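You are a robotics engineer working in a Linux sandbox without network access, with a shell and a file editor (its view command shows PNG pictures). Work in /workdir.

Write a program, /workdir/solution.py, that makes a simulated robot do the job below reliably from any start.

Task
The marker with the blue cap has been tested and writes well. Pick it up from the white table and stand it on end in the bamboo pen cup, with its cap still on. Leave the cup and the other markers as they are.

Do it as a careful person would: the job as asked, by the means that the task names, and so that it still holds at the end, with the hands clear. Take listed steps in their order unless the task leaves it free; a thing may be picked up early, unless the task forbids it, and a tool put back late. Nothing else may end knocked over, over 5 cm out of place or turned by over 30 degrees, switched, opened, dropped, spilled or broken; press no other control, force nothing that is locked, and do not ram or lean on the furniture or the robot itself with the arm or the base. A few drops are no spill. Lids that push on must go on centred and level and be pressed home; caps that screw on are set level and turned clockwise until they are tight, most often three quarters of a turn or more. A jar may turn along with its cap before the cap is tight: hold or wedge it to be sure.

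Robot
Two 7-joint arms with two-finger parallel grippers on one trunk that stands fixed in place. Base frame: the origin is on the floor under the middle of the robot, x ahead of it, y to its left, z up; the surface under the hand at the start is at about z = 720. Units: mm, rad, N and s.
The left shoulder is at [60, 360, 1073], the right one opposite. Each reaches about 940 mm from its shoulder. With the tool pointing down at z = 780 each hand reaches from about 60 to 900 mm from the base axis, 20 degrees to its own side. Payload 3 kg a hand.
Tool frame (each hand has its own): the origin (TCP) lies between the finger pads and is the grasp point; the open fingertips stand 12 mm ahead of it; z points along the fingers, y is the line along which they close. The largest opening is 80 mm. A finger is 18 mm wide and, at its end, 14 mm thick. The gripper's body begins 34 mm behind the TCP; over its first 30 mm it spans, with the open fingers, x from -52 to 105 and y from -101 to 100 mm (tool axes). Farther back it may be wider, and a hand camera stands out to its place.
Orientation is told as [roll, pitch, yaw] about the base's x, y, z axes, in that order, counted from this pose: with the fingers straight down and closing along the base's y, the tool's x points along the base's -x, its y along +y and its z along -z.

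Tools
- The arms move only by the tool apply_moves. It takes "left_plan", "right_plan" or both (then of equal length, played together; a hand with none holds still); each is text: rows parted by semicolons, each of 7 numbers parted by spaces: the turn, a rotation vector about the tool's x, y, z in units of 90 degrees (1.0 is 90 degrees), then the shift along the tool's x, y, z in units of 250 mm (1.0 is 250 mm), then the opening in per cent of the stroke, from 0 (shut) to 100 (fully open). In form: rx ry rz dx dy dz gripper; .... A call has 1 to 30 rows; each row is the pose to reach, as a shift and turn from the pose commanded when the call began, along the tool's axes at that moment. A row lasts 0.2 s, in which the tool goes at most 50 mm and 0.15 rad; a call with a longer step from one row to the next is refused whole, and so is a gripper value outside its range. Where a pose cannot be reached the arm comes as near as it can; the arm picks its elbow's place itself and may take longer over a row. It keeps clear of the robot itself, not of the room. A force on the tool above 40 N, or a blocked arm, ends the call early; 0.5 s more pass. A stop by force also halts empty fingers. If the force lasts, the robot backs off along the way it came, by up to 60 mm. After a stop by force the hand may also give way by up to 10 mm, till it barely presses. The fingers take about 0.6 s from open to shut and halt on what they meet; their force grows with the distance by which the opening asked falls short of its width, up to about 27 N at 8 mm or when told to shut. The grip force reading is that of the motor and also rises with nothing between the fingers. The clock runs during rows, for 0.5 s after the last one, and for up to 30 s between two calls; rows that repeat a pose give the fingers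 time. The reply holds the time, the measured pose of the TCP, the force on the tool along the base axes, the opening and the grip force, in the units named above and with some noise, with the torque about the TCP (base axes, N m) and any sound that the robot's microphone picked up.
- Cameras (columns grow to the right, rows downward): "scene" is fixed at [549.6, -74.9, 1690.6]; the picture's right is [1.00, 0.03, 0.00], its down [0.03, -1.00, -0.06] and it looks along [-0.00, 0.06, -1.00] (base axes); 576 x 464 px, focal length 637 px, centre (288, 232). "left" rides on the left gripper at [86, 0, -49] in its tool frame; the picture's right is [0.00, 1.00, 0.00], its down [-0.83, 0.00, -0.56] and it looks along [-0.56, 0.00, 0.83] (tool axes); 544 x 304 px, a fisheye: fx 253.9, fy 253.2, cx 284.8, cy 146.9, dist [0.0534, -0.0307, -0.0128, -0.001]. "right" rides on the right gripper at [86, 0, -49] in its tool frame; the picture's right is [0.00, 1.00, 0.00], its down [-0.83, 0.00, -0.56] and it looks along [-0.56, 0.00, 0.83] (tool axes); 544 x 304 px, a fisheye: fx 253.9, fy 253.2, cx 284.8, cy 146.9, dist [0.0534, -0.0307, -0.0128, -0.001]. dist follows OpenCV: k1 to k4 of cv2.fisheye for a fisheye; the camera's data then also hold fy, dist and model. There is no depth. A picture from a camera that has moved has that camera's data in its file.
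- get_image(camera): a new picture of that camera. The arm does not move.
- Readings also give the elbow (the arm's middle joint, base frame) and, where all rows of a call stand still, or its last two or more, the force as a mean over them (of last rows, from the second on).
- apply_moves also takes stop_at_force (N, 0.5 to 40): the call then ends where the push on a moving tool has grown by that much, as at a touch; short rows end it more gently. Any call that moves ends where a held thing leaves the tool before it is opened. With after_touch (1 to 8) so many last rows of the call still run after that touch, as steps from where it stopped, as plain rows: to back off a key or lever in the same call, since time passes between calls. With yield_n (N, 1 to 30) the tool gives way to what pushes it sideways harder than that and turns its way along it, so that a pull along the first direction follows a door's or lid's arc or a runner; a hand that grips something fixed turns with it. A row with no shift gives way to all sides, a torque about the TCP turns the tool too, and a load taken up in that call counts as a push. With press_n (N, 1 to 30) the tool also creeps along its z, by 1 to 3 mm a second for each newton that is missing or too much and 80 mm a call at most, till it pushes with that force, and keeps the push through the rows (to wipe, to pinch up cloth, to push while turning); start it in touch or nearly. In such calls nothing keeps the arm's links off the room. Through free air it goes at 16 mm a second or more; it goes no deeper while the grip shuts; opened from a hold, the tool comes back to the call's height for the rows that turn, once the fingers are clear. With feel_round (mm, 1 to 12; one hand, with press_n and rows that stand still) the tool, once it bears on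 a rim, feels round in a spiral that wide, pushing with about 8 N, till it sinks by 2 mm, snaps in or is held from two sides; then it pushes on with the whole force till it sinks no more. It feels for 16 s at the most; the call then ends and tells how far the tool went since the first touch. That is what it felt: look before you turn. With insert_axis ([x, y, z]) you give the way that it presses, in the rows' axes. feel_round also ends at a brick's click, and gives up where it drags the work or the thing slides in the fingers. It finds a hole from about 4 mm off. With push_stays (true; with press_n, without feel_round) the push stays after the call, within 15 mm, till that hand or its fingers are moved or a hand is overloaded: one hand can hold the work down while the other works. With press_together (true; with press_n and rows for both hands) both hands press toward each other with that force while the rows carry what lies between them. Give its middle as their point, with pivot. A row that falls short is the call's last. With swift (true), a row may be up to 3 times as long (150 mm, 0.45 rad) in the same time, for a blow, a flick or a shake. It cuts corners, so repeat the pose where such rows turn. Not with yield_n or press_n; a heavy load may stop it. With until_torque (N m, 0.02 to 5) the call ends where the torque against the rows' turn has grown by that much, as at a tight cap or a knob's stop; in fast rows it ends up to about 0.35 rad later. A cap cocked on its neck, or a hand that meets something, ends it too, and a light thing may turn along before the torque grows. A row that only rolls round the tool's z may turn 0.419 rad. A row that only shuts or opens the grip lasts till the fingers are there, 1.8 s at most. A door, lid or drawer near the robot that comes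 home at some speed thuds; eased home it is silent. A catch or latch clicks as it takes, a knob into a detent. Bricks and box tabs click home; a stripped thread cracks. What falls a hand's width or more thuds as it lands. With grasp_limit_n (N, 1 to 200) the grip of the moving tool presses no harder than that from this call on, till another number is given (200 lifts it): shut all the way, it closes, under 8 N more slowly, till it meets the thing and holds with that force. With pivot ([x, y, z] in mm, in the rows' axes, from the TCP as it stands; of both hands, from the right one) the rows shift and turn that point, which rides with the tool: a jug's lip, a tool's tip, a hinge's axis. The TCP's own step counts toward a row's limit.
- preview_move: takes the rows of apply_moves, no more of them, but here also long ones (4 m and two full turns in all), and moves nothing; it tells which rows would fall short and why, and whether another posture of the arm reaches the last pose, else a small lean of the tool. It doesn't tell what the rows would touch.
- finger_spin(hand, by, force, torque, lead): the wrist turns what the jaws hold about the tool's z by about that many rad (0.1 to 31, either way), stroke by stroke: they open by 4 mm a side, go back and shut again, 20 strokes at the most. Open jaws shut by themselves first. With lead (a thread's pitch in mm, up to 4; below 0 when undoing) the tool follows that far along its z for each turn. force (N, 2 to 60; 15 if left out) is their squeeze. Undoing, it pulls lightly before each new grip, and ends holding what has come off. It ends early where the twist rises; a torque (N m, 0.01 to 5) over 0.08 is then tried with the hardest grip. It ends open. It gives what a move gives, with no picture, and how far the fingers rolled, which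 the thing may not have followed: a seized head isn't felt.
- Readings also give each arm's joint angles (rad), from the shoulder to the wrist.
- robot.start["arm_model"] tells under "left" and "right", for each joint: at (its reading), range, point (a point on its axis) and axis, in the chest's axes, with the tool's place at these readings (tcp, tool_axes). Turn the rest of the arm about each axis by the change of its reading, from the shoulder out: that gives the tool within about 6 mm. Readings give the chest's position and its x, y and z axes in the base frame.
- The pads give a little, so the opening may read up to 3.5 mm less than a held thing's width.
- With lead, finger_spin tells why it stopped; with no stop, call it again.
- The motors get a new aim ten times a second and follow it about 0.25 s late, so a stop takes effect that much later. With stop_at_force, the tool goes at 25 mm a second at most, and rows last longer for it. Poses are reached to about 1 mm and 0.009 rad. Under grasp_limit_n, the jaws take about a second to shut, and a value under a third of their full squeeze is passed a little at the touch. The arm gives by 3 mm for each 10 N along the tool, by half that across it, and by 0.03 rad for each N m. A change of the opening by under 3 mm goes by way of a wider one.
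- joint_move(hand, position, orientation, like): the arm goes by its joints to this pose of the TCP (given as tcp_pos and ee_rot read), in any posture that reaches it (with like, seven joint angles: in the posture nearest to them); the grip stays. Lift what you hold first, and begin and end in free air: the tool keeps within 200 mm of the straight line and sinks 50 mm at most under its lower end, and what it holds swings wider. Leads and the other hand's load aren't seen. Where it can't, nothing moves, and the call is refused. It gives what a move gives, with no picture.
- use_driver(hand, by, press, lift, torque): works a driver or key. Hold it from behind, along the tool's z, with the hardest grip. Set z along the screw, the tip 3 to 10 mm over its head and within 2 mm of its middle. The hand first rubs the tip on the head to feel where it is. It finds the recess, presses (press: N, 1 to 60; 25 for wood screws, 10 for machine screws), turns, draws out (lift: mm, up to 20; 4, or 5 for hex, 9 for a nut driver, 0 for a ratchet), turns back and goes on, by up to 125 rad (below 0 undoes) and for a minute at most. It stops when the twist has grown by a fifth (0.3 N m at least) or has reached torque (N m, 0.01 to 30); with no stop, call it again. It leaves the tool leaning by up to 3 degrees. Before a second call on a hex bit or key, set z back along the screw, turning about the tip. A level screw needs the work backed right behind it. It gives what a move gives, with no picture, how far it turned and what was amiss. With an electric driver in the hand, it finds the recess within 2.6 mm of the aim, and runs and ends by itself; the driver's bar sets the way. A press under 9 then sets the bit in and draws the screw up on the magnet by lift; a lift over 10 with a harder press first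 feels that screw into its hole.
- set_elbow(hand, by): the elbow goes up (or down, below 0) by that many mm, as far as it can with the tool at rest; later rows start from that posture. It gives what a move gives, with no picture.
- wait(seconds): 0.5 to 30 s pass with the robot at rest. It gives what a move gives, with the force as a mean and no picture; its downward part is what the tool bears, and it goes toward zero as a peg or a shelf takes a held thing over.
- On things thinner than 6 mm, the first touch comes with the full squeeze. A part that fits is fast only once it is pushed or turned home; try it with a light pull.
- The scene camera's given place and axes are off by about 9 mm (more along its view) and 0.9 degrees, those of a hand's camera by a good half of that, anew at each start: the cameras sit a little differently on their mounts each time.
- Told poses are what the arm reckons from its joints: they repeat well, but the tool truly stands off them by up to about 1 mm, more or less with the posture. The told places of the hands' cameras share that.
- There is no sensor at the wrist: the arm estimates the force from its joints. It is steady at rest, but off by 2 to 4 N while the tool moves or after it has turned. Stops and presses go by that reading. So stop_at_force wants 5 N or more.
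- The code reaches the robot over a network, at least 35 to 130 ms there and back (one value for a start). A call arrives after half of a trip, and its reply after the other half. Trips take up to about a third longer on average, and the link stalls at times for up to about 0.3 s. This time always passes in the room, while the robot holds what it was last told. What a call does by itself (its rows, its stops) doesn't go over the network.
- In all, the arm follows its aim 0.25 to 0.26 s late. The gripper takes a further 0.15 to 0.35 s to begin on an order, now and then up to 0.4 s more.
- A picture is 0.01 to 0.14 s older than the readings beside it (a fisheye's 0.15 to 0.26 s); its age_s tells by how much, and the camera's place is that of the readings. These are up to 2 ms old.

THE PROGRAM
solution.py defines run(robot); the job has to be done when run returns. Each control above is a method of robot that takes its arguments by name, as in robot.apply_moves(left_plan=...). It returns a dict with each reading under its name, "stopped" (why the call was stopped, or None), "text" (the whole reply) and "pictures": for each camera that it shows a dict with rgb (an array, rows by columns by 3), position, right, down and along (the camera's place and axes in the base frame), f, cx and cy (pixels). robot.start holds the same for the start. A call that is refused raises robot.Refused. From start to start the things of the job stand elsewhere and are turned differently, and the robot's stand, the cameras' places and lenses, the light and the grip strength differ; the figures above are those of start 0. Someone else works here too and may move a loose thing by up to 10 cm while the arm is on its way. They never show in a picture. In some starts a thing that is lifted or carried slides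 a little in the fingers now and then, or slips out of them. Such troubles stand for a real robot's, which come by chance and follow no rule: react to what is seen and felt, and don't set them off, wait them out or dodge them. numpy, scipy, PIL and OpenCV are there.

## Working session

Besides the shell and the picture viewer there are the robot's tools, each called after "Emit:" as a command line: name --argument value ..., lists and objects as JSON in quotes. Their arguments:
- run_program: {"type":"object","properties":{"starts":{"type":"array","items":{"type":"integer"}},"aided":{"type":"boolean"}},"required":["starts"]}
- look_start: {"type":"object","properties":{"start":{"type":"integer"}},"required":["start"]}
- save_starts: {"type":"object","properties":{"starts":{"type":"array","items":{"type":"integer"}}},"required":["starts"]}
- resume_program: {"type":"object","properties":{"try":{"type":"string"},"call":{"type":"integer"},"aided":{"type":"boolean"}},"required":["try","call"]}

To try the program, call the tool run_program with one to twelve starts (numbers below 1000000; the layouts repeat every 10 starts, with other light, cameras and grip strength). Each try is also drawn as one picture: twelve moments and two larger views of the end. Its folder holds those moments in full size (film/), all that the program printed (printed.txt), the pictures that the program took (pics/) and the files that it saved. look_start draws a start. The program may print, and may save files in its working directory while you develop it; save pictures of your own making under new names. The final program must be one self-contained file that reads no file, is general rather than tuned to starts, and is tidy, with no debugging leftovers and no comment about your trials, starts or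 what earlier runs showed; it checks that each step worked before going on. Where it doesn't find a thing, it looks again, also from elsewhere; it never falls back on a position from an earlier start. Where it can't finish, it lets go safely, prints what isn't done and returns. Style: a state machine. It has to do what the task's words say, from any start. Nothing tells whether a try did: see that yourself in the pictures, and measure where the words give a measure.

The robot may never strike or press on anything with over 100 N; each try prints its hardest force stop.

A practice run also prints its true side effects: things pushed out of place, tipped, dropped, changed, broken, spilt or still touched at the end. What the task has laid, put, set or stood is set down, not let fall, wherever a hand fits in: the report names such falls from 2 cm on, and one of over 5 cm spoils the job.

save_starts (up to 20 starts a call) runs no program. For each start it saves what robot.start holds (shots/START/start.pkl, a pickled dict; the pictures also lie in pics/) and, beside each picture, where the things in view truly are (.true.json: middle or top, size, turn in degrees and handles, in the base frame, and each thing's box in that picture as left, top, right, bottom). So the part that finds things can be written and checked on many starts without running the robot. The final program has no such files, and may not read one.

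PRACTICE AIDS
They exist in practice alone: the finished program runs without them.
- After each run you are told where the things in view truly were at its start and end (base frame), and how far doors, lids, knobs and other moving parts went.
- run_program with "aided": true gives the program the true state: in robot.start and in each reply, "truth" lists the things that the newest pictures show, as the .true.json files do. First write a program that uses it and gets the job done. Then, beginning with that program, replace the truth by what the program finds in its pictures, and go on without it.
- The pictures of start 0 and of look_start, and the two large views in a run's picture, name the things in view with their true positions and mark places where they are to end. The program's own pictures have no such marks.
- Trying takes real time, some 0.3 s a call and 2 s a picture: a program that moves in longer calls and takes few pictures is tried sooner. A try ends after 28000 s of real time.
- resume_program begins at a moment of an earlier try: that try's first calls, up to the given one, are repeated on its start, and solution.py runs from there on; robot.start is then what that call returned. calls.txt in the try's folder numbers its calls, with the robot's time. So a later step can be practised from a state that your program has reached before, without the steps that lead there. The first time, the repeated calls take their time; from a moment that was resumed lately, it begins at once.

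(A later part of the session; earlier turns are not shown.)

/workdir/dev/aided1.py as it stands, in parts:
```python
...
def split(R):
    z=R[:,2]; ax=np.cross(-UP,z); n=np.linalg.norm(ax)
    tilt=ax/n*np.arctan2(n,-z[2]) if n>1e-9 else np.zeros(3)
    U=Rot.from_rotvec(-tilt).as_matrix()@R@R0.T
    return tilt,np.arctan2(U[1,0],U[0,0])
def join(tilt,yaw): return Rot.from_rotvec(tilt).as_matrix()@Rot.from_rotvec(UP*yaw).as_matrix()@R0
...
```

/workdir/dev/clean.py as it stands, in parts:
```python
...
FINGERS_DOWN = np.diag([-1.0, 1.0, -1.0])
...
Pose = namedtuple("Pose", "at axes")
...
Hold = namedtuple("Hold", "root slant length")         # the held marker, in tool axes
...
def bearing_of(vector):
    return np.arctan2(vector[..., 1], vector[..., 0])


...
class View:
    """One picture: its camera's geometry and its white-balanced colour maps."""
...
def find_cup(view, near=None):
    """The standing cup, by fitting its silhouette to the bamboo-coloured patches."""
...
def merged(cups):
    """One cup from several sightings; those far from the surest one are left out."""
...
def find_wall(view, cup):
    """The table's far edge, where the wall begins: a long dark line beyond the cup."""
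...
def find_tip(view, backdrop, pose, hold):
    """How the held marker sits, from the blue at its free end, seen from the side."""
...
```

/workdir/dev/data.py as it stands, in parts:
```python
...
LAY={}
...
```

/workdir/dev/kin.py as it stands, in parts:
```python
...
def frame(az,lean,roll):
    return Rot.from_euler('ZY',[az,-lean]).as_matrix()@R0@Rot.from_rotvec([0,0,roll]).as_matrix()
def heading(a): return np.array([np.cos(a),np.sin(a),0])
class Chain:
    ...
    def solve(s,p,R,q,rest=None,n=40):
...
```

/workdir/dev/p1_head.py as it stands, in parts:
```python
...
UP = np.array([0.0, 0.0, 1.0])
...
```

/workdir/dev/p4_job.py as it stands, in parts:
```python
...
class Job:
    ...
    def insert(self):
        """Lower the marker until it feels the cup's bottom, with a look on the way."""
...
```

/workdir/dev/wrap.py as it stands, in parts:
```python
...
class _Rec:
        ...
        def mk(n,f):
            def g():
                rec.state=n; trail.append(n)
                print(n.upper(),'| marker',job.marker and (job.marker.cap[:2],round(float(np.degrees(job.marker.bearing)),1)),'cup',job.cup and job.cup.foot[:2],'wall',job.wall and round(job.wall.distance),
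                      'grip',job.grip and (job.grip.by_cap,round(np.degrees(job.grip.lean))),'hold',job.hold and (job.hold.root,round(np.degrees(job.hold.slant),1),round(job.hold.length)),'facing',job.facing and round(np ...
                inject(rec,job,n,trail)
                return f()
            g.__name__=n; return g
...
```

```bash
cd /workdir && sed -n 27,66p runs/008_start109/notes.txt | cut -c1-270; echo; sed -n 8,52p runs/008_start1234/notes.txt | cut -c1-270; cat dev/kin.py
```

```text
    picture left 5
LIFT | marker (array([528.17,   1.96]), -0.4) cup [808.79  53.12] wall 1013 grip (True, 33) hold (array([-4.34, -0.  ,  6.68]), np.float64(57.0), 119) facing None
    apply_moves left t 27.7 [530.3, 2.2, 975.8] [0.459, 0.138, 0.201, 2.271, -0.974, 0.44, -1.66] F [0.1, -0.3, -0.4] open 15.9 32.0 
CARRY | marker (array([528.17,   1.96]), -0.4) cup [808.79  53.12] wall 1013 grip (True, 33) hold (array([-4.34, -0.  ,  6.68]), np.float64(57.0), 119) facing None
    picture scene 6
    picture right 7
    preview left_plan every row is in reach
    apply_moves left t 33.5 [711.1, 172.3, 977.1] [-0.14, 0.414, 0.314, 2.145, -0.642, -0.195, 0.34] F [1.0, 0.1, -1.0] open 15.9 32.2 
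STAGE | marker (array([528.17,   1.96]), -0.4) cup [808.22  56.12] wall 1013 grip (True, 33) hold (array([-4.34, -0.  ,  6.68]), np.float64(57.0), 119) facing -25
    picture left 8
    preview right_plan every row is in reach
    apply_moves right t 37.5 [691.8, -142.4, 934.8] [0.3, 0.414, -0.019, 1.972, 1.152, 0.565, -1.799] F [-1.8, 0.8, 2.0] open 80.0 0.0 
    picture left 9
    picture right 10
    preview left_plan every row is in reach
    apply_moves left t 39.0 [728.6, 93.6, 976.0] [0.419, 0.539, -0.112, 2.061, -0.271, -0.466, 0.23] F [2.6, 1.6, -1.4] open 15.9 31.8 
ALIGN | marker (array([528.17,   1.96]), -0.4) cup [808.34  55.97] wall 1013 grip (True, 33) hold (array([-4.34, -0.  ,  6.68]), np.float64(57.0), 119) facing -25
    picture right 11
    wait left t 40.2 [728.4, 93.3, 975.6] [0.419, 0.539, -0.11, 2.061, -0.271, -0.466, 0.23] F [3.0, 0.7, -2.2] open 15.9 32.0 
    preview left_plan left hand would fall short: row 4 (row 4: joint 6 at its end (1 is at the shoulder); short by 30.0 mm and 0.0 
>> Setback: the marker has shifted too far in the fingers
    wait left t 41.5 [728.3, 93.2, 975.6] [0.419, 0.539, -0.11, 2.061, -0.271, -0.466, 0.23] F [3.1, 0.8, -2.5] open 15.9 32.3 
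LAY_DOWN | marker (array([528.17,   1.96]), -0.4) cup [808.34  55.97] wall 1013 grip (True, 33) hold (array([-0.98, -0.  ,  8.86]), np.float64(57.0), 119) facing -25
    preview right_plan every row is in reach
    apply_moves right t 43.0 [675.2, -177.6, 1026.3] [0.276, 0.195, -0.07, 2.054, 0.984, 0.682, -1.653] F [0.6, -0.3, 2.0] open 80.0 0.0 
    joint_move right t 46.1 [439.8, -330.3, 1079.9] [0.115, -0.525, -0.033, 2.569, -0.019, 1.096, 0.098] F [-0.2, 1.6, 2.7] open 80.0 0.1 
    preview left_plan every row is in reach
    apply_moves left t 51.6 [531.1, 2.0, 975.8] [1.243, 0.161, -0.597, 2.29, -0.799, 0.356, -1.765] F [1.1, 0.6, -0.6] open 15.9 31.8 
    apply_moves left t 52.8 [530.9, 1.5, 867.3] [1.299, 0.473, -0.693, 2.26, -0.899, 0.093, -1.534] F [0.2, -0.7, 0.4] open 15.9 32.8 
    apply_moves left t 58.8 [530.5, 2.7, 737.6] [1.377, 0.935, -0.782, 2.122, -0.867, -0.192, -1.299] F [0.2, -0.1, -0.4] open 15.9 32.0 
    apply_moves left t 60.2 [530.5, 2.8, 737.6] [1.377, 0.935, -0.782, 2.122, -0.867, -0.19, -1.299] F [0.1, -0.2, -1.0] open 45.8 0.0 
    apply_moves left t 61.6 [530.7, 2.8, 877.1] [1.288, 0.436, -0.682, 2.271, -0.894, 0.117, -1.559] F [0.9, 0.8, -1.9] open 45.8 0.1 
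PARK | marker (array([528.17,   1.96]), -0.4) cup [808.34  55.97] wall 1013 grip (True, 33) hold (array([-0.98, -0.  ,  8.86]), np.float64(57.0), 119) facing -25
    apply_moves left t 62.6 [530.6, 2.5, 876.8] [1.29, 0.438, -0.682, 2.269, -0.895, 0.117, -1.555] F [0.3, 0.7, -0.5] open 45.8 0.1 
    preview right_plan every row is in reach
    apply_moves right t 65.0 [440.2, -330.1, 1079.8] [0.115, -0.52, -0.033, 2.56, -0.019, 1.105, 0.094] F [-1.9, -1.4, 0.6] open 80.0 0.1 
    preview left_plan every row is in reach
    apply_moves left t 66.7 [498.1, 2.4, 1026.9] [1.356, -0.031, -0.639, 2.339, -0.834, 0.522, -1.756] F [1.2, 0.1, -0.5] open 45.8 0.1 
    joint_move left t 69.9 [439.4, 330.0, 1079.5] [0.07, -0.525, 0.007, 2.567, 0.003, 1.098, 0.077] F [3.8, -1.2, 1.0] open 45.8 0.1 
SURVEY | marker (array([528.17,   1.96]), -0.4) cup [808.34  55.97] wall 1013 grip (True, 33) hold (array([-0.98, -0.  ,  8.86]), np.float64(57.0), 119) facing -25

    picture left 1
    picture right 2
PLAN | marker (array([478.1,  39.3]), -0.9) cup [ 812.54 -122.41] wall 923 grip None hold None facing None
    preview right_plan every row is in reach
    preview right_plan right hand would fall short: row 23 (row 23: joint 6 at its end (1 is at the shoulder); short by 42.0 mm and 0
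    preview right_plan right hand would fall short: row 11, 12 (row 11: joint 7 at its end (1 is at the shoulder); short by 4.0 mm an
    preview right_plan every row is in reach
    apply_moves right t 12.8 [476.9, 16.7, 889.0] [0.513, 0.274, 0.225, 2.297, -1.243, 0.44, -1.098] F [1.3, -0.3, 2.3] open 46.0 0.0 
    apply_moves right t 13.8 [479.8, 38.8, 876.7] [0.545, 0.344, 0.234, 2.229, -1.3, 0.487, -1.21] F [1.1, -0.2, 1.4] open 46.0 0.0 
APPROACH | marker (array([478.1,  39.3]), -0.9) cup [ 812.54 -122.41] wall 923 grip (True, 33) hold None facing None
    picture right 3
    preview right_plan every row is in reach
    apply_moves right t 14.9 [485.1, 48.2, 876.7] [0.548, 0.365, 0.232, 2.201, -1.321, 0.475, -1.21] F [1.6, -1.0, 2.0] open 46.0 0.1 
    apply_moves right t 18.9 [483.9, 48.0, 796.4] [0.597, 0.557, 0.176, 2.114, -1.543, 0.468, -0.984] F [-0.8, 1.3, 0.1] open 46.0 0.0 
APPROACH | marker (array([482.4 ,  47.87]), -0.2) cup [ 812.54 -122.41] wall 923 grip (True, 33) hold None facing None
    picture right 4
GRASP | marker (array([482.67,  48.08]), -0.3) cup [ 812.54 -122.41] wall 923 grip (True, 33) hold None facing None
    apply_moves right t 21.9 [484.5, 47.7, 741.6] [0.618, 0.696, 0.15, 2.033, -1.66, 0.461, -0.866] F [0.3, 0.1, -0.3] open 46.0 0.1 
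    apply_moves right t 24.0 [484.6, 47.7, 735.0] [0.621, 0.716, 0.147, 2.021, -1.677, 0.459, -0.846] F [-0.4, -0.4, -0.1] open 46.0 0.1 stopped in row 8 (right hand): the force on the tool changed by as much as was asked; the commanded pose now lies on the row's line, 
    apply_moves right t 24.8 [484.5, 47.8, 736.3] [0.621, 0.712, 0.147, 2.023, -1.676, 0.461, -0.85] F [0.4, -0.6, -0.4] open 46.0 0.0 
    apply_moves right t 26.4 [484.5, 47.9, 736.4] [0.621, 0.71, 0.148, 2.023, -1.67, 0.463, -0.848] F [0.5, -0.4, 0.6] open 16.0 41.4 
    picture right 5
LIFT | marker (array([482.67,  48.08]), -0.3) cup [ 812.54 -122.41] wall 923 grip (True, 33) hold (array([-4.34, -0.  ,  6.68]), np.float64(57.0), 119) facing None
    apply_moves right t 29.1 [483.1, 47.2, 975.6] [0.485, 0.143, 0.323, 2.251, -0.974, 0.548, -1.536] F [0.3, -0.7, -1.1] open 16.0 42.3 
CARRY | marker (array([482.67,  48.08]), -0.3) cup [ 812.54 -122.41] wall 923 grip (True, 33) hold (array([-4.34, -0.  ,  6.68]), np.float64(57.0), 119) facing None
    picture scene 6
    picture left 7
    preview right_plan right hand would fall short: row 13 (row 13: joint 6 at its end (1 is at the shoulder); short by 37.0 mm and 0
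    preview right_plan right hand would fall short: row 6, 13 (row 6: joint 7 at its end (1 is at the shoulder); short by 43.0 mm and
    preview right_plan every row is in reach
    apply_moves right t 35.4 [719.0, -248.7, 976.7] [-0.565, 0.466, 0.646, 2.185, -0.555, -0.169, 0.07] F [-2.4, -2.0, -1.6] open 16.0 41.9 
STAGE | marker (array([482.67,  48.08]), -0.3) cup [ 815.92 -132.28] wall 923 grip (True, 33) hold (array([-4.34, -0.  ,  6.68]), np.float64(57.0), 119) facing 25
    picture right 8
    preview left_plan every row is in reach
    apply_moves left t 39.4 [707.2, 81.9, 934.5] [0.243, 0.497, 0.148, 1.868, 1.035, 0.468, -1.653] F [-2.5, 0.3, 2.1] open 80.0 0.0 
    picture right 9
    picture left 10
    preview right_plan every row is in reach
    apply_moves right t 41.2 [739.1, -155.9, 976.0] [-0.017, 0.536, 0.264, 2.103, -0.26, -0.466, -0.003] F [-1.8, -2.9, -2.4] open 16.0 41.9 
ALIGN | marker (array([482.67,  48.08]), -0.3) cup [ 818.58 -118.64] wall 923 grip (True, 33) hold (array([-4.34, -0.  ,  6.68]), np.float64(57.0), 119) facing 25
    picture left 11
    wait right t 42.4 [739.0, -155.9, 975.9] [-0.014, 0.534, 0.26, 2.105, -0.255, -0.466, -0.005] F [-1.8, -2.0, -2.2] open 16.0 42.1 
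    preview right_plan right hand would fall short: row 4 (row 4: joint 6 at its end (1 is at the shoulder); short by 14.0 mm and 0.0
>> Setback: the marker has shifted too far in the fingers
    wait right t 43.7 [739.0, -155.9, 975.9] [-0.014, 0.534, 0.26, 2.105, -0.255, -0.466, -0.005] F [-1.9, -1.9, -2.3] open 16.0 41.5 
import numpy as np, pickle, time
from scipy.spatial.transform import Rotation as Rot
R0=np.diag([-1.,1,-1]); UP=np.array([0,0,1.])
def frame(az,lean,roll):
    return Rot.from_euler('ZY',[az,-lean]).as_matrix()@R0@Rot.from_rotvec([0,0,roll]).as_matrix()
def heading(a): return np.array([np.cos(a),np.sin(a),0])
class Chain:
    def __init__(s,start,hand):
        m=start['arm_model'][hand]; C=np.array(start['chest axes']).T; o=np.array(start['chest position'])
        s.at=np.array(m['at']); s.low,s.high=np.array(m['range']).T
        s.points=np.array(m['point'])@C.T+o; s.axes=np.array(m['axis'])@C.T
        s.axes/=np.linalg.norm(s.axes,axis=1)[:,None]
        s.tcp=C@m['tcp']+o; s.tool=C@np.array(m['tool_axes']).T
    def forward(s,q):
        turns=Rot.from_rotvec(s.axes*(q-s.at)[:,None]).as_matrix()
        R=np.eye(3); t=np.zeros(3); P=[];A=[]
        for T,p,a in zip(turns,s.points,s.axes):
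            P.append(R@p+t); A.append(R@a); t=t+R@(p-T@p); R=R@T
        return R@s.tcp+t,R@s.tool,np.array(P),np.array(A)
    def solve(s,p,R,q,rest=None,n=40):
        q=np.array(q,float)
        for i in range(n):
            a,B,P,A=s.forward(q)
            e=np.r_[(p-a)/300,Rot.from_matrix(R@B.T).as_rotvec()]
            J=np.vstack([np.cross(A,a-P).T/300,A.T])
            Ji=J.T@np.linalg.inv(J@J.T+1e-3*np.eye(6))
            d=Ji@e
            if rest is not None and i<n-8:
                g=.3*(rest-q)*np.array([0,0,1,0,0,0,0]); d+=g-Ji@J@g
            elif np.linalg.norm(e)<2e-3: return q
            q=np.clip(q+d*min(1,.4/np.abs(d).max()),s.low+.03,s.high-.03)
        return None
    def margin(s,q): return np.minimum(q-s.low,s.high-q).min()
if __name__=='__main__':
    d=pickle.load(open('shots/5/start.pkl','rb')); np.set_printoptions(precision=2,suppress=True,linewidth=200)
    c=Chain(d,'right')
    a,B,P,A=c.forward(np.array([0.209, 1.361, 0.319, 0.756, -1.578, 0.251, 1.363])); print(a,B[:,2],frame(np.radians(10),np.radians(57),0)[:,2],P)
    lean=np.radians(33)
    def sols(p,R):
        out=[]
        for q5 in (-1.5,0,1.5):
            for q7 in (-2.6,-.8,1):
                q=c.solve(p,R,[.4,.5,.1,1.8,q5,.7,q7],rest=np.array([0,0,.1,0,0,0,0]))
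                if q is not None and all(np.abs(q-o).max()>.3 for o in out): out.append(q)
        return out
    def track(q,pts,R):
        qs=[q]
        for p in pts:
            a=c.forward(q)[0]
            for f in np.linspace(0,1,6)[1:]:
                q=c.solve(a+(p-a)*f,R,q,n=10)
                if q is None: return None
                qs.append(q)
        return np.array(qs)
    t=time.time()
    for mk in [(484,50),(534,-50),(400,100)]:
        pg=np.array([*mk,736.]); R=frame(0,lean,np.pi)
        for q in sols(pg+UP*120,R):
            qs=track(q,[pg],R); print('grasp',mk,q,None if qs is None else (round(min(map(c.margin,qs)),2),np.ptp(qs,axis=0)))
    for cup in [(893,-9),(717,-104),(716,171)]:
        for af in (-15,0,15,30,45):
            a=np.radians(af); R=frame(a,np.pi/2-lean,0); p=np.array([*cup,845.])-heading(a)*8
            for q in sols(p+UP*115-heading(a)*100,R):
                qs=track(q,[p+UP*115,p,p-R[:,2]*120],R); print(cup,af,q,None if qs is None else (round(min(map(c.margin,qs)),2),np.ptp(qs,axis=0)))
    print(time.time()-t)
```

```bash
cd /workdir && cat > /tmp/k1.py <<'E'
import sys; sys.path.insert(0,'dev')
from kin import *
d=pickle.load(open('shots/5/start.pkl','rb')); np.set_printoptions(precision=2,suppress=True,linewidth=200)
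c=Chain(d,'right'); print(c.low,c.high); print(c.points, c.axes, c.tcp)
sh=np.array([60,-360,0.])
# best joint margin along shoulder line, facing = along line (+off)
for off in (0,20,-20):
  for lean in (45,49,57,65,70,78):
    row=[]
    for r in range(600,961,30):
        a=np.radians(25); ok=''
        for z in (976,848):
            p=sh+heading(a)*r+UP*z; R=frame(a+np.radians(off),np.radians(lean),0)
            best=None
            for q3 in (0,.4,-.4,.8,-.8):
                q=c.solve(p,R,[.4-q3,.7,q3,1.6,0,0,0],rest=np.array([0,0,q3,0,0,0,0]))
                if q is not None: best=abs(q3); break
            ok+='-' if best is None else str(int(best/.4))
        row.append(ok)
    print(off,lean,' '.join(row))
print('r   ',list(range(600,961,30)))
E
python3 /tmp/k1.py; python3 - <<'E'
import pickle
for s in range(20):
    d=pickle.load(open(f'/workdir/shots/{s}/start.pkl','rb')); print(s,d['chest position'],end='; ')
E
```

```text
[-2.86 -1.73 -2.86  0.1  -2.86 -0.58 -3.65] [2.86 1.73 2.86 3.04 2.86 3.12 2.08]
[[  60.  -359.9 1073.1]
 [  60.  -359.9 1073.1]
 [  22.8 -363.4 1386.9]
 [ 103.9 -351.3 1396.6]
 [ 474.8 -297.1 1279.3]
 [ 474.8 -297.1 1279.3]
 [ 561.9 -284.5 1172.3]] [[ 0.    0.    1.  ]
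 [-0.09  1.    0.  ]
 [-0.12 -0.01  0.99]
 [-0.15  0.99 -0.01]
 [ 0.86  0.12 -0.49]
 [-0.14  0.99  0.  ]
 [ 0.    0.   -1.  ]] [ 561.9 -284.5 1072.3]
0 45 0- 00 00 00 00 00 00 00 00 00 00 -- --
0 49 0- 0- 0- 00 00 00 00 00 00 00 00 0- --
0 57 -- -- -- 0- 0- 0- 00 00 00 00 00 0- --
0 65 -- -- -- -- -- -- 0- 0- 00 00 00 0- --
0 70 -- -- -- -- -- -- -- -- 0- 00 00 0- --
0 78 -- -- -- -- -- -- -- -- -- -- 0- -- --
20 45 01 00 00 00 00 00 00 00 00 00 00 -- --
20 49 02 01 01 00 00 00 00 00 00 00 00 -- --
20 57 2- 1- 1- 12 01 01 00 00 00 00 00 0- --
20 65 -- -- -- 2- 2- 12 11 01 00 00 00 0- --
20 70 -- -- -- -- -- 2- 12 11 01 00 00 0- --
20 78 -- -- -- -- -- -- -- 22 12 0- 0- 0- --
-20 45 01 00 00 00 00 00 00 00 00 00 00 -- --
-20 49 02 01 01 00 00 00 00 00 00 00 00 -- --
-20 57 2- 1- 1- 12 01 01 00 00 00 00 00 0- --
-20 65 -- -- -- 2- 2- 12 11 01 00 00 00 0- --
-20 70 -- -- -- -- -- 2- 12 11 01 00 00 0- --
-20 78 -- -- -- -- -- -- -- 22 12 0- 0- 0- --
r    [600, 630, 660, 690, 720, 750, 780, 810, 840, 870, 900, 930, 960]
0 [-0.0, 0.1, 1072.9]; 1 [-0.1, -0.1, 1072.8]; 2 [-0.1, 0.1, 1072.9]; 3 [-0.1, -0.1, 1073.0]; 4 [0.3, 0.1, 1073.0]; 5 [0.0, 0.1, 1073.1]; 6 [0.0, -0.1, 1073.0]; 7 [0.2, 0.0, 1073.0]; 8 [0.1, -0.0, 1073.2]; 9 [0.0, 0.1, 1073.0]; 10 [0.0, 0.1, 1073.1]; 11 [-0.3, -0.2, 1073.0]; 12 [-0.1, -0.3, 1073.1]; 13 [-0.1, 0.1, 1073.1]; 14 [-0.2, 0.0, 1073.1]; 15 [-0.0, -0.1, 1073.0]; 16 [0.1, 0.1, 1073.0]; 17 [-0.0, 0.1, 1072.9]; 18 [-0.0, 0.0, 1072.9]; 19 [-0.1, 0.2, 1073.1]; 
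```

```bash
cd /workdir && grep -h preview runs/008_start105/notes.txt | cut -c5-150 | head -50; cat dev/data.py; cat runs/008_start105/calls.txt | head -12
```

```text
preview left_plan every row is in reach
preview right_plan every row is in reach
preview right_plan every row is in reach
preview right_plan right hand would fall short: row 22 (row 22: the arm is stretched; short by 12.0 mm and 0.0 rad; another postu
preview right_plan right hand would fall short: row 11, 12, 22 (row 11: joint 7 at its end (1 is at the shoulder); short by 3.0 m
preview right_plan right hand would fall short: row 22 (row 22: the arm is stretched; short by 12.0 mm and 0.0 rad; another postu
preview right_plan right hand would fall short: row 11, 12, 22 (row 11: joint 7 at its end (1 is at the shoulder); short by 3.0 m
preview right_plan right hand would fall short: row 22 (row 22: the arm is stretched; short by 12.0 mm and 0.0 rad; another postu
preview right_plan right hand would fall short: row 11, 12, 22 (row 11: joint 7 at its end (1 is at the shoulder); short by 2.0 m
preview right_plan right hand would fall short: row 22 (row 22: the arm is stretched; short by 12.0 mm and 0.0 rad; another postu
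preview right_plan right hand would fall short: row 11, 12, 22 (row 11: joint 7 at its end (1 is at the shoulder); short by 3.0 m
preview right_plan right hand would fall short: row 22 (row 22: the arm is stretched; short by 12.0 mm and 0.0 rad; another postu
preview right_plan right hand would fall short: row 11, 12, 22 (row 11: joint 7 at its end (1 is at the shoulder); short by 3.0 m
preview right_plan right hand would fall short: row 22 (row 22: the arm is stretched; short by 12.0 mm and 0.0 rad; another postu
preview right_plan right hand would fall short: row 11, 12, 22 (row 11: joint 7 at its end (1 is at the shoulder); short by 2.0 m
preview right_plan right hand would fall short: row 22 (row 22: the arm is stretched; short by 12.0 mm and 0.0 rad; another postu
preview right_plan right hand would fall short: row 11, 12, 22 (row 11: joint 7 at its end (1 is at the shoulder); short by 3.0 m
preview right_plan right hand would fall short: row 22 (row 22: the arm is stretched; short by 12.0 mm and 0.0 rad; another postu
preview right_plan right hand would fall short: row 11, 12, 22 (row 11: joint 7 at its end (1 is at the shoulder); short by 4.0 m
preview right_plan right hand would fall short: row 22 (row 22: the arm is stretched; short by 12.0 mm and 0.0 rad; another postu
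preview right_plan right hand would fall short: row 11, 12, 22 (row 11: joint 7 at its end (1 is at the shoulder); short by 3.0 m
preview right_plan right hand would fall short: row 11, 12, 22 (row 11: joint 7 at its end (1 is at the shoulder); short by 3.0 m
preview right_plan right hand would fall short: row 22 (row 22: the arm is stretched; short by 23.0 mm and 0.0 rad; another postu
preview right_plan right hand would fall short: row 11, 12, 13, 22 (row 11: joint 7 at its end (1 is at the shoulder); short by 5
preview right_plan right hand would fall short: row 22 (row 22: the arm is stretched; short by 23.0 mm and 0.0 rad; another postu
preview right_plan right hand would fall short: row 11, 12, 22 (row 11: joint 7 at its end (1 is at the shoulder); short by 3.0 m
preview right_plan right hand would fall short: row 22 (row 22: the arm is stretched; short by 23.0 mm and 0.0 rad; another postu
preview right_plan right hand would fall short: row 11, 12, 13, 20, 21, 22 (row 11: joint 7 at its end (1 is at the shoulder); sh
preview right_plan right hand would fall short: row 20, 21, 22 (row 20: the arm is stretched; short by 7.0 mm and 0.0 rad; anothe
preview right_plan right hand would fall short: row 11, 12, 13, 20, 21, 22 (row 11: joint 7 at its end (1 is at the shoulder); sh
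preview right_plan right hand would fall short: row 20, 21, 22 (row 20: the arm is stretched; short by 6.0 mm and 0.0 rad; anothe
preview right_plan right hand would fall short: row 11, 12, 13, 20, 21, 22 (row 11: joint 7 at its end (1 is at the shoulder); sh
preview right_plan right hand would fall short: row 20, 21, 22 (row 20: the arm is stretched; short by 7.0 mm and 0.0 rad; anothe
preview left_plan every row is in reach
preview left_plan left hand would fall short: row 22 (row 22: the arm is stretched; short by 20.0 mm and 0.0 rad; another postur
preview left_plan left hand would fall short: row 11, 12, 22 (row 11: joint 7 at its end (1 is at the shoulder); short by 4.0 mm
preview left_plan left hand would fall short: row 22 (row 22: the arm is stretched; short by 19.0 mm and 0.0 rad; another postur
preview left_plan left hand would fall short: row 11, 12, 22 (row 11: joint 7 at its end (1 is at the shoulder); short by 4.0 mm
preview left_plan left hand would fall short: row 22 (row 22: the arm is stretched; short by 20.0 mm and 0.0 rad; another postur
preview left_plan left hand would fall short: row 11, 12, 22 (row 11: joint 7 at its end (1 is at the shoulder); short by 3.0 mm
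preview left_plan left hand would fall short: row 22 (row 22: the arm is stretched; short by 17.0 mm and 0.0 rad; another postur
preview left_plan left hand would fall short: row 11, 12, 22 (row 11: joint 7 at its end (1 is at the shoulder); short by 3.0 mm
preview left_plan left hand would fall short: row 22 (row 22: the arm is stretched; short by 17.0 mm and 0.0 rad; another postur
preview left_plan left hand would fall short: row 11, 12, 22 (row 11: joint 7 at its end (1 is at the shoulder); short by 3.0 mm
preview left_plan left hand would fall short: row 22 (row 22: the arm is stretched; short by 17.0 mm and 0.0 rad; another postur
preview left_plan left hand would fall short: row 11, 12, 22 (row 11: joint 7 at its end (1 is at the shoulder); short by 2.0 mm
preview left_plan left hand would fall short: row 22 (row 22: the arm is stretched; short by 17.0 mm and 0.0 rad; another postur
preview left_plan left hand would fall short: row 11, 12, 22 (row 11: joint 7 at its end (1 is at the shoulder); short by 3.0 mm
preview left_plan left hand would fall short: row 22 (row 22: the arm is stretched; short by 19.0 mm and 0.0 rad; another postur
preview left_plan left hand would fall short: row 11, 12, 22 (row 11: joint 7 at its end (1 is at the shoulder); short by 3.0 mm
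import pickle, json, glob, numpy as np
def blue_of(things,ref):
    ms=[t for t in things if t['name']=='marker' and np.linalg.norm(np.array(t['centre'])-ref)<150]
    return min(ms,key=lambda t:np.linalg.norm(np.array(t['centre'])-ref)) if ms else None
LAY={}
for s in range(10):
    T=json.load(open(f'/workdir/shots/{s}/pics/000_scene.true.json'))['things']
    LAY[s]=(np.array(blue_of(T,[560,0,728])['centre']),np.array([t for t in T if t['name']=='pen cup'][0]['centre']))
def shots():
    for f in sorted(glob.glob('/workdir/shots/*/start.pkl'),key=lambda f:int(f.split('/')[-2])):
        s=int(f.split('/')[-2]); d=pickle.load(open(f,'rb'))
        for c,p in d['pictures'].items(): yield dict(name=f's{s}',tag='start',cam=c,pic=p,marker=LAY[s%10][0],cup=LAY[s%10][1],read=d,role=c if c=='scene' else 'hand')
def runs(pat='00[46]_*'):
    for f in sorted(glob.glob(f'/workdir/runs/{pat}/log.pkl')):
        s=int(f.split('/')[-2].split('start')[1]); L=pickle.load(open(f,'rb'))
        w=[e['cam'] for e in L if e['tag']=='near']
        if not w: continue
        for e in L: yield dict(e,name=f.split('/')[-2],marker=LAY[s%10][0],cup=LAY[s%10][1],role='scene' if e['cam']=='scene' else 'work' if e['cam']==w[0] else 'watch',work=w[0])
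1 0.1 s preview_move
2 2.2 s apply_moves
3 2.2 s preview_move
4 4.4 s apply_moves
5 4.5 s get_image
6 4.6 s get_image
7 4.6 s get_image
8 5.1 s preview_move
9 5.2 s preview_move
10 5.2 s preview_move
11 5.3 s preview_move
12 5.3 s preview_move
```

```bash
cd /workdir && cat > /tmp/t1.py <<'E'
import sys,glob,pickle; sys.path.insert(0,'dev')
from clean import *
from data import LAY
np.set_printoptions(precision=1,suppress=True,linewidth=200)
def pose(r,h): return Pose(np.array(r[h+'_tcp_pos']),Rotation.from_euler('xyz',r[h+'_ee_rot']).as_matrix()@FINGERS_DOWN)
ims=[]
for f in sorted(glob.glob('runs/00[78]_*/log.pkl')):
    s=int(f.split('/')[-2].split('start')[1]); L=pickle.load(open(f,'rb')); mk,cup=LAY[s%10]
    V=[View(e['pic']) for e in L[:3]]; cs=[find_cup(v) for v in V]; c=merged(cs)
    out=f'{s} cup err '+' '.join('-' if x is None else str((x.foot-cup)[:2].round().astype(int)) for x in cs)
    ws=[find_wall(v,c) for v in V]; out+=' wall '+' '.join('-' if w is None else f'{(w.distance-w.normal[1]*cup[1])/w.normal[0]-(mk[0]+424):.0f}/{np.degrees(bearing_of(w.normal)):.0f}' for w in ws)
    back=None; out+=' tip'
    for e in L[:40]:
        if e['tag']=='stage' and e['cam']!=e['work']: back=View(e['pic'])
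        if e['tag']=='align':
            h=Hold(np.array([-4.34,0,6.68]),np.radians(57),119.); t=find_tip(View(e['pic']),back,pose(e['read'],e['work']),h)
            out+=' -' if t is None else f' {np.degrees(t.slant):.0f},{t.length:.0f}'
    print(out)
    v=V[0]; m=(v.light<-0.75)|(np.hypot(v.warm,v.yellow)>0.25)
    im=L[0]['pic']['rgb'].copy(); im=np.clip(im*(200/np.percentile(im,80)),0,255).astype(np.uint8); im[m]=(255,0,255); ims.append(im)
from PIL import Image
Image.fromarray(np.vstack([np.hstack(ims[i:i+3]) for i in (0,3,6)])).resize((1296,1044)).save('/tmp/s.png')
E
python3 /tmp/t1.py
```

```text
21 cup err [14 -4] [ 1 -9] [-1 -7] wall - 1/0 -2/-1 tip 54,124 55,124
24 cup err [12  0] [-4 -1] [8 4] wall 5/0 - 12/1 tip 58,117 58,118
25 cup err [-3 -3] - - wall -9/-1 -6/0 -3/0 tip 55,122 55,121
100 cup err [11  4] [ 18 -15] [-3  2] wall - 32/1 -8/0 tip 55,114 54,115
101 cup err [ 2 12] [-6 -6] [11 14] wall - -8/0 16/0 tip 59,111 60,111
102 cup err [14  2] [-2 -4] [-3 -6] wall 9/-1 -6/-1 -9/1 tip 58,120 58,120
103 cup err [-10  -7] [-8  7] [19 21] wall -19/0 -19/0 26/-1 tip 59,107 59,108
104 cup err [-2 -5] [ 9 -4] [ 9 -5] wall -9/0 - 12/0 tip 53,122 53,121
105 cup err [24  8] - - wall 21/0 -3/0 3/0 tip
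106 cup err [ -2 -12] [ 5 -6] [8 2] wall - 12/1 12/0 tip 58,123 58,125
107 cup err [-7 -6] [10 -4] [-7  0] wall - 22/0 -11/-1 tip 57,132 58,132
108 cup err [12 -5] [ 14 -13] [-4 -8] wall - 21/1 -15/0 tip 54,134 55,133
109 cup err [-10   0] [ 6 -9] [4 4] wall - 6/-1 - tip 57,123 58,117 58,120 58,120
1234 cup err [-27 -21] [  4 -20] [-3  3] wall -33/1 - - tip 61,116 60,117 60,115
5677 cup err [-6  5] [-2 -5] [-8 -7] wall - -3/-1 -12/0 tip 56,126 56,125
```

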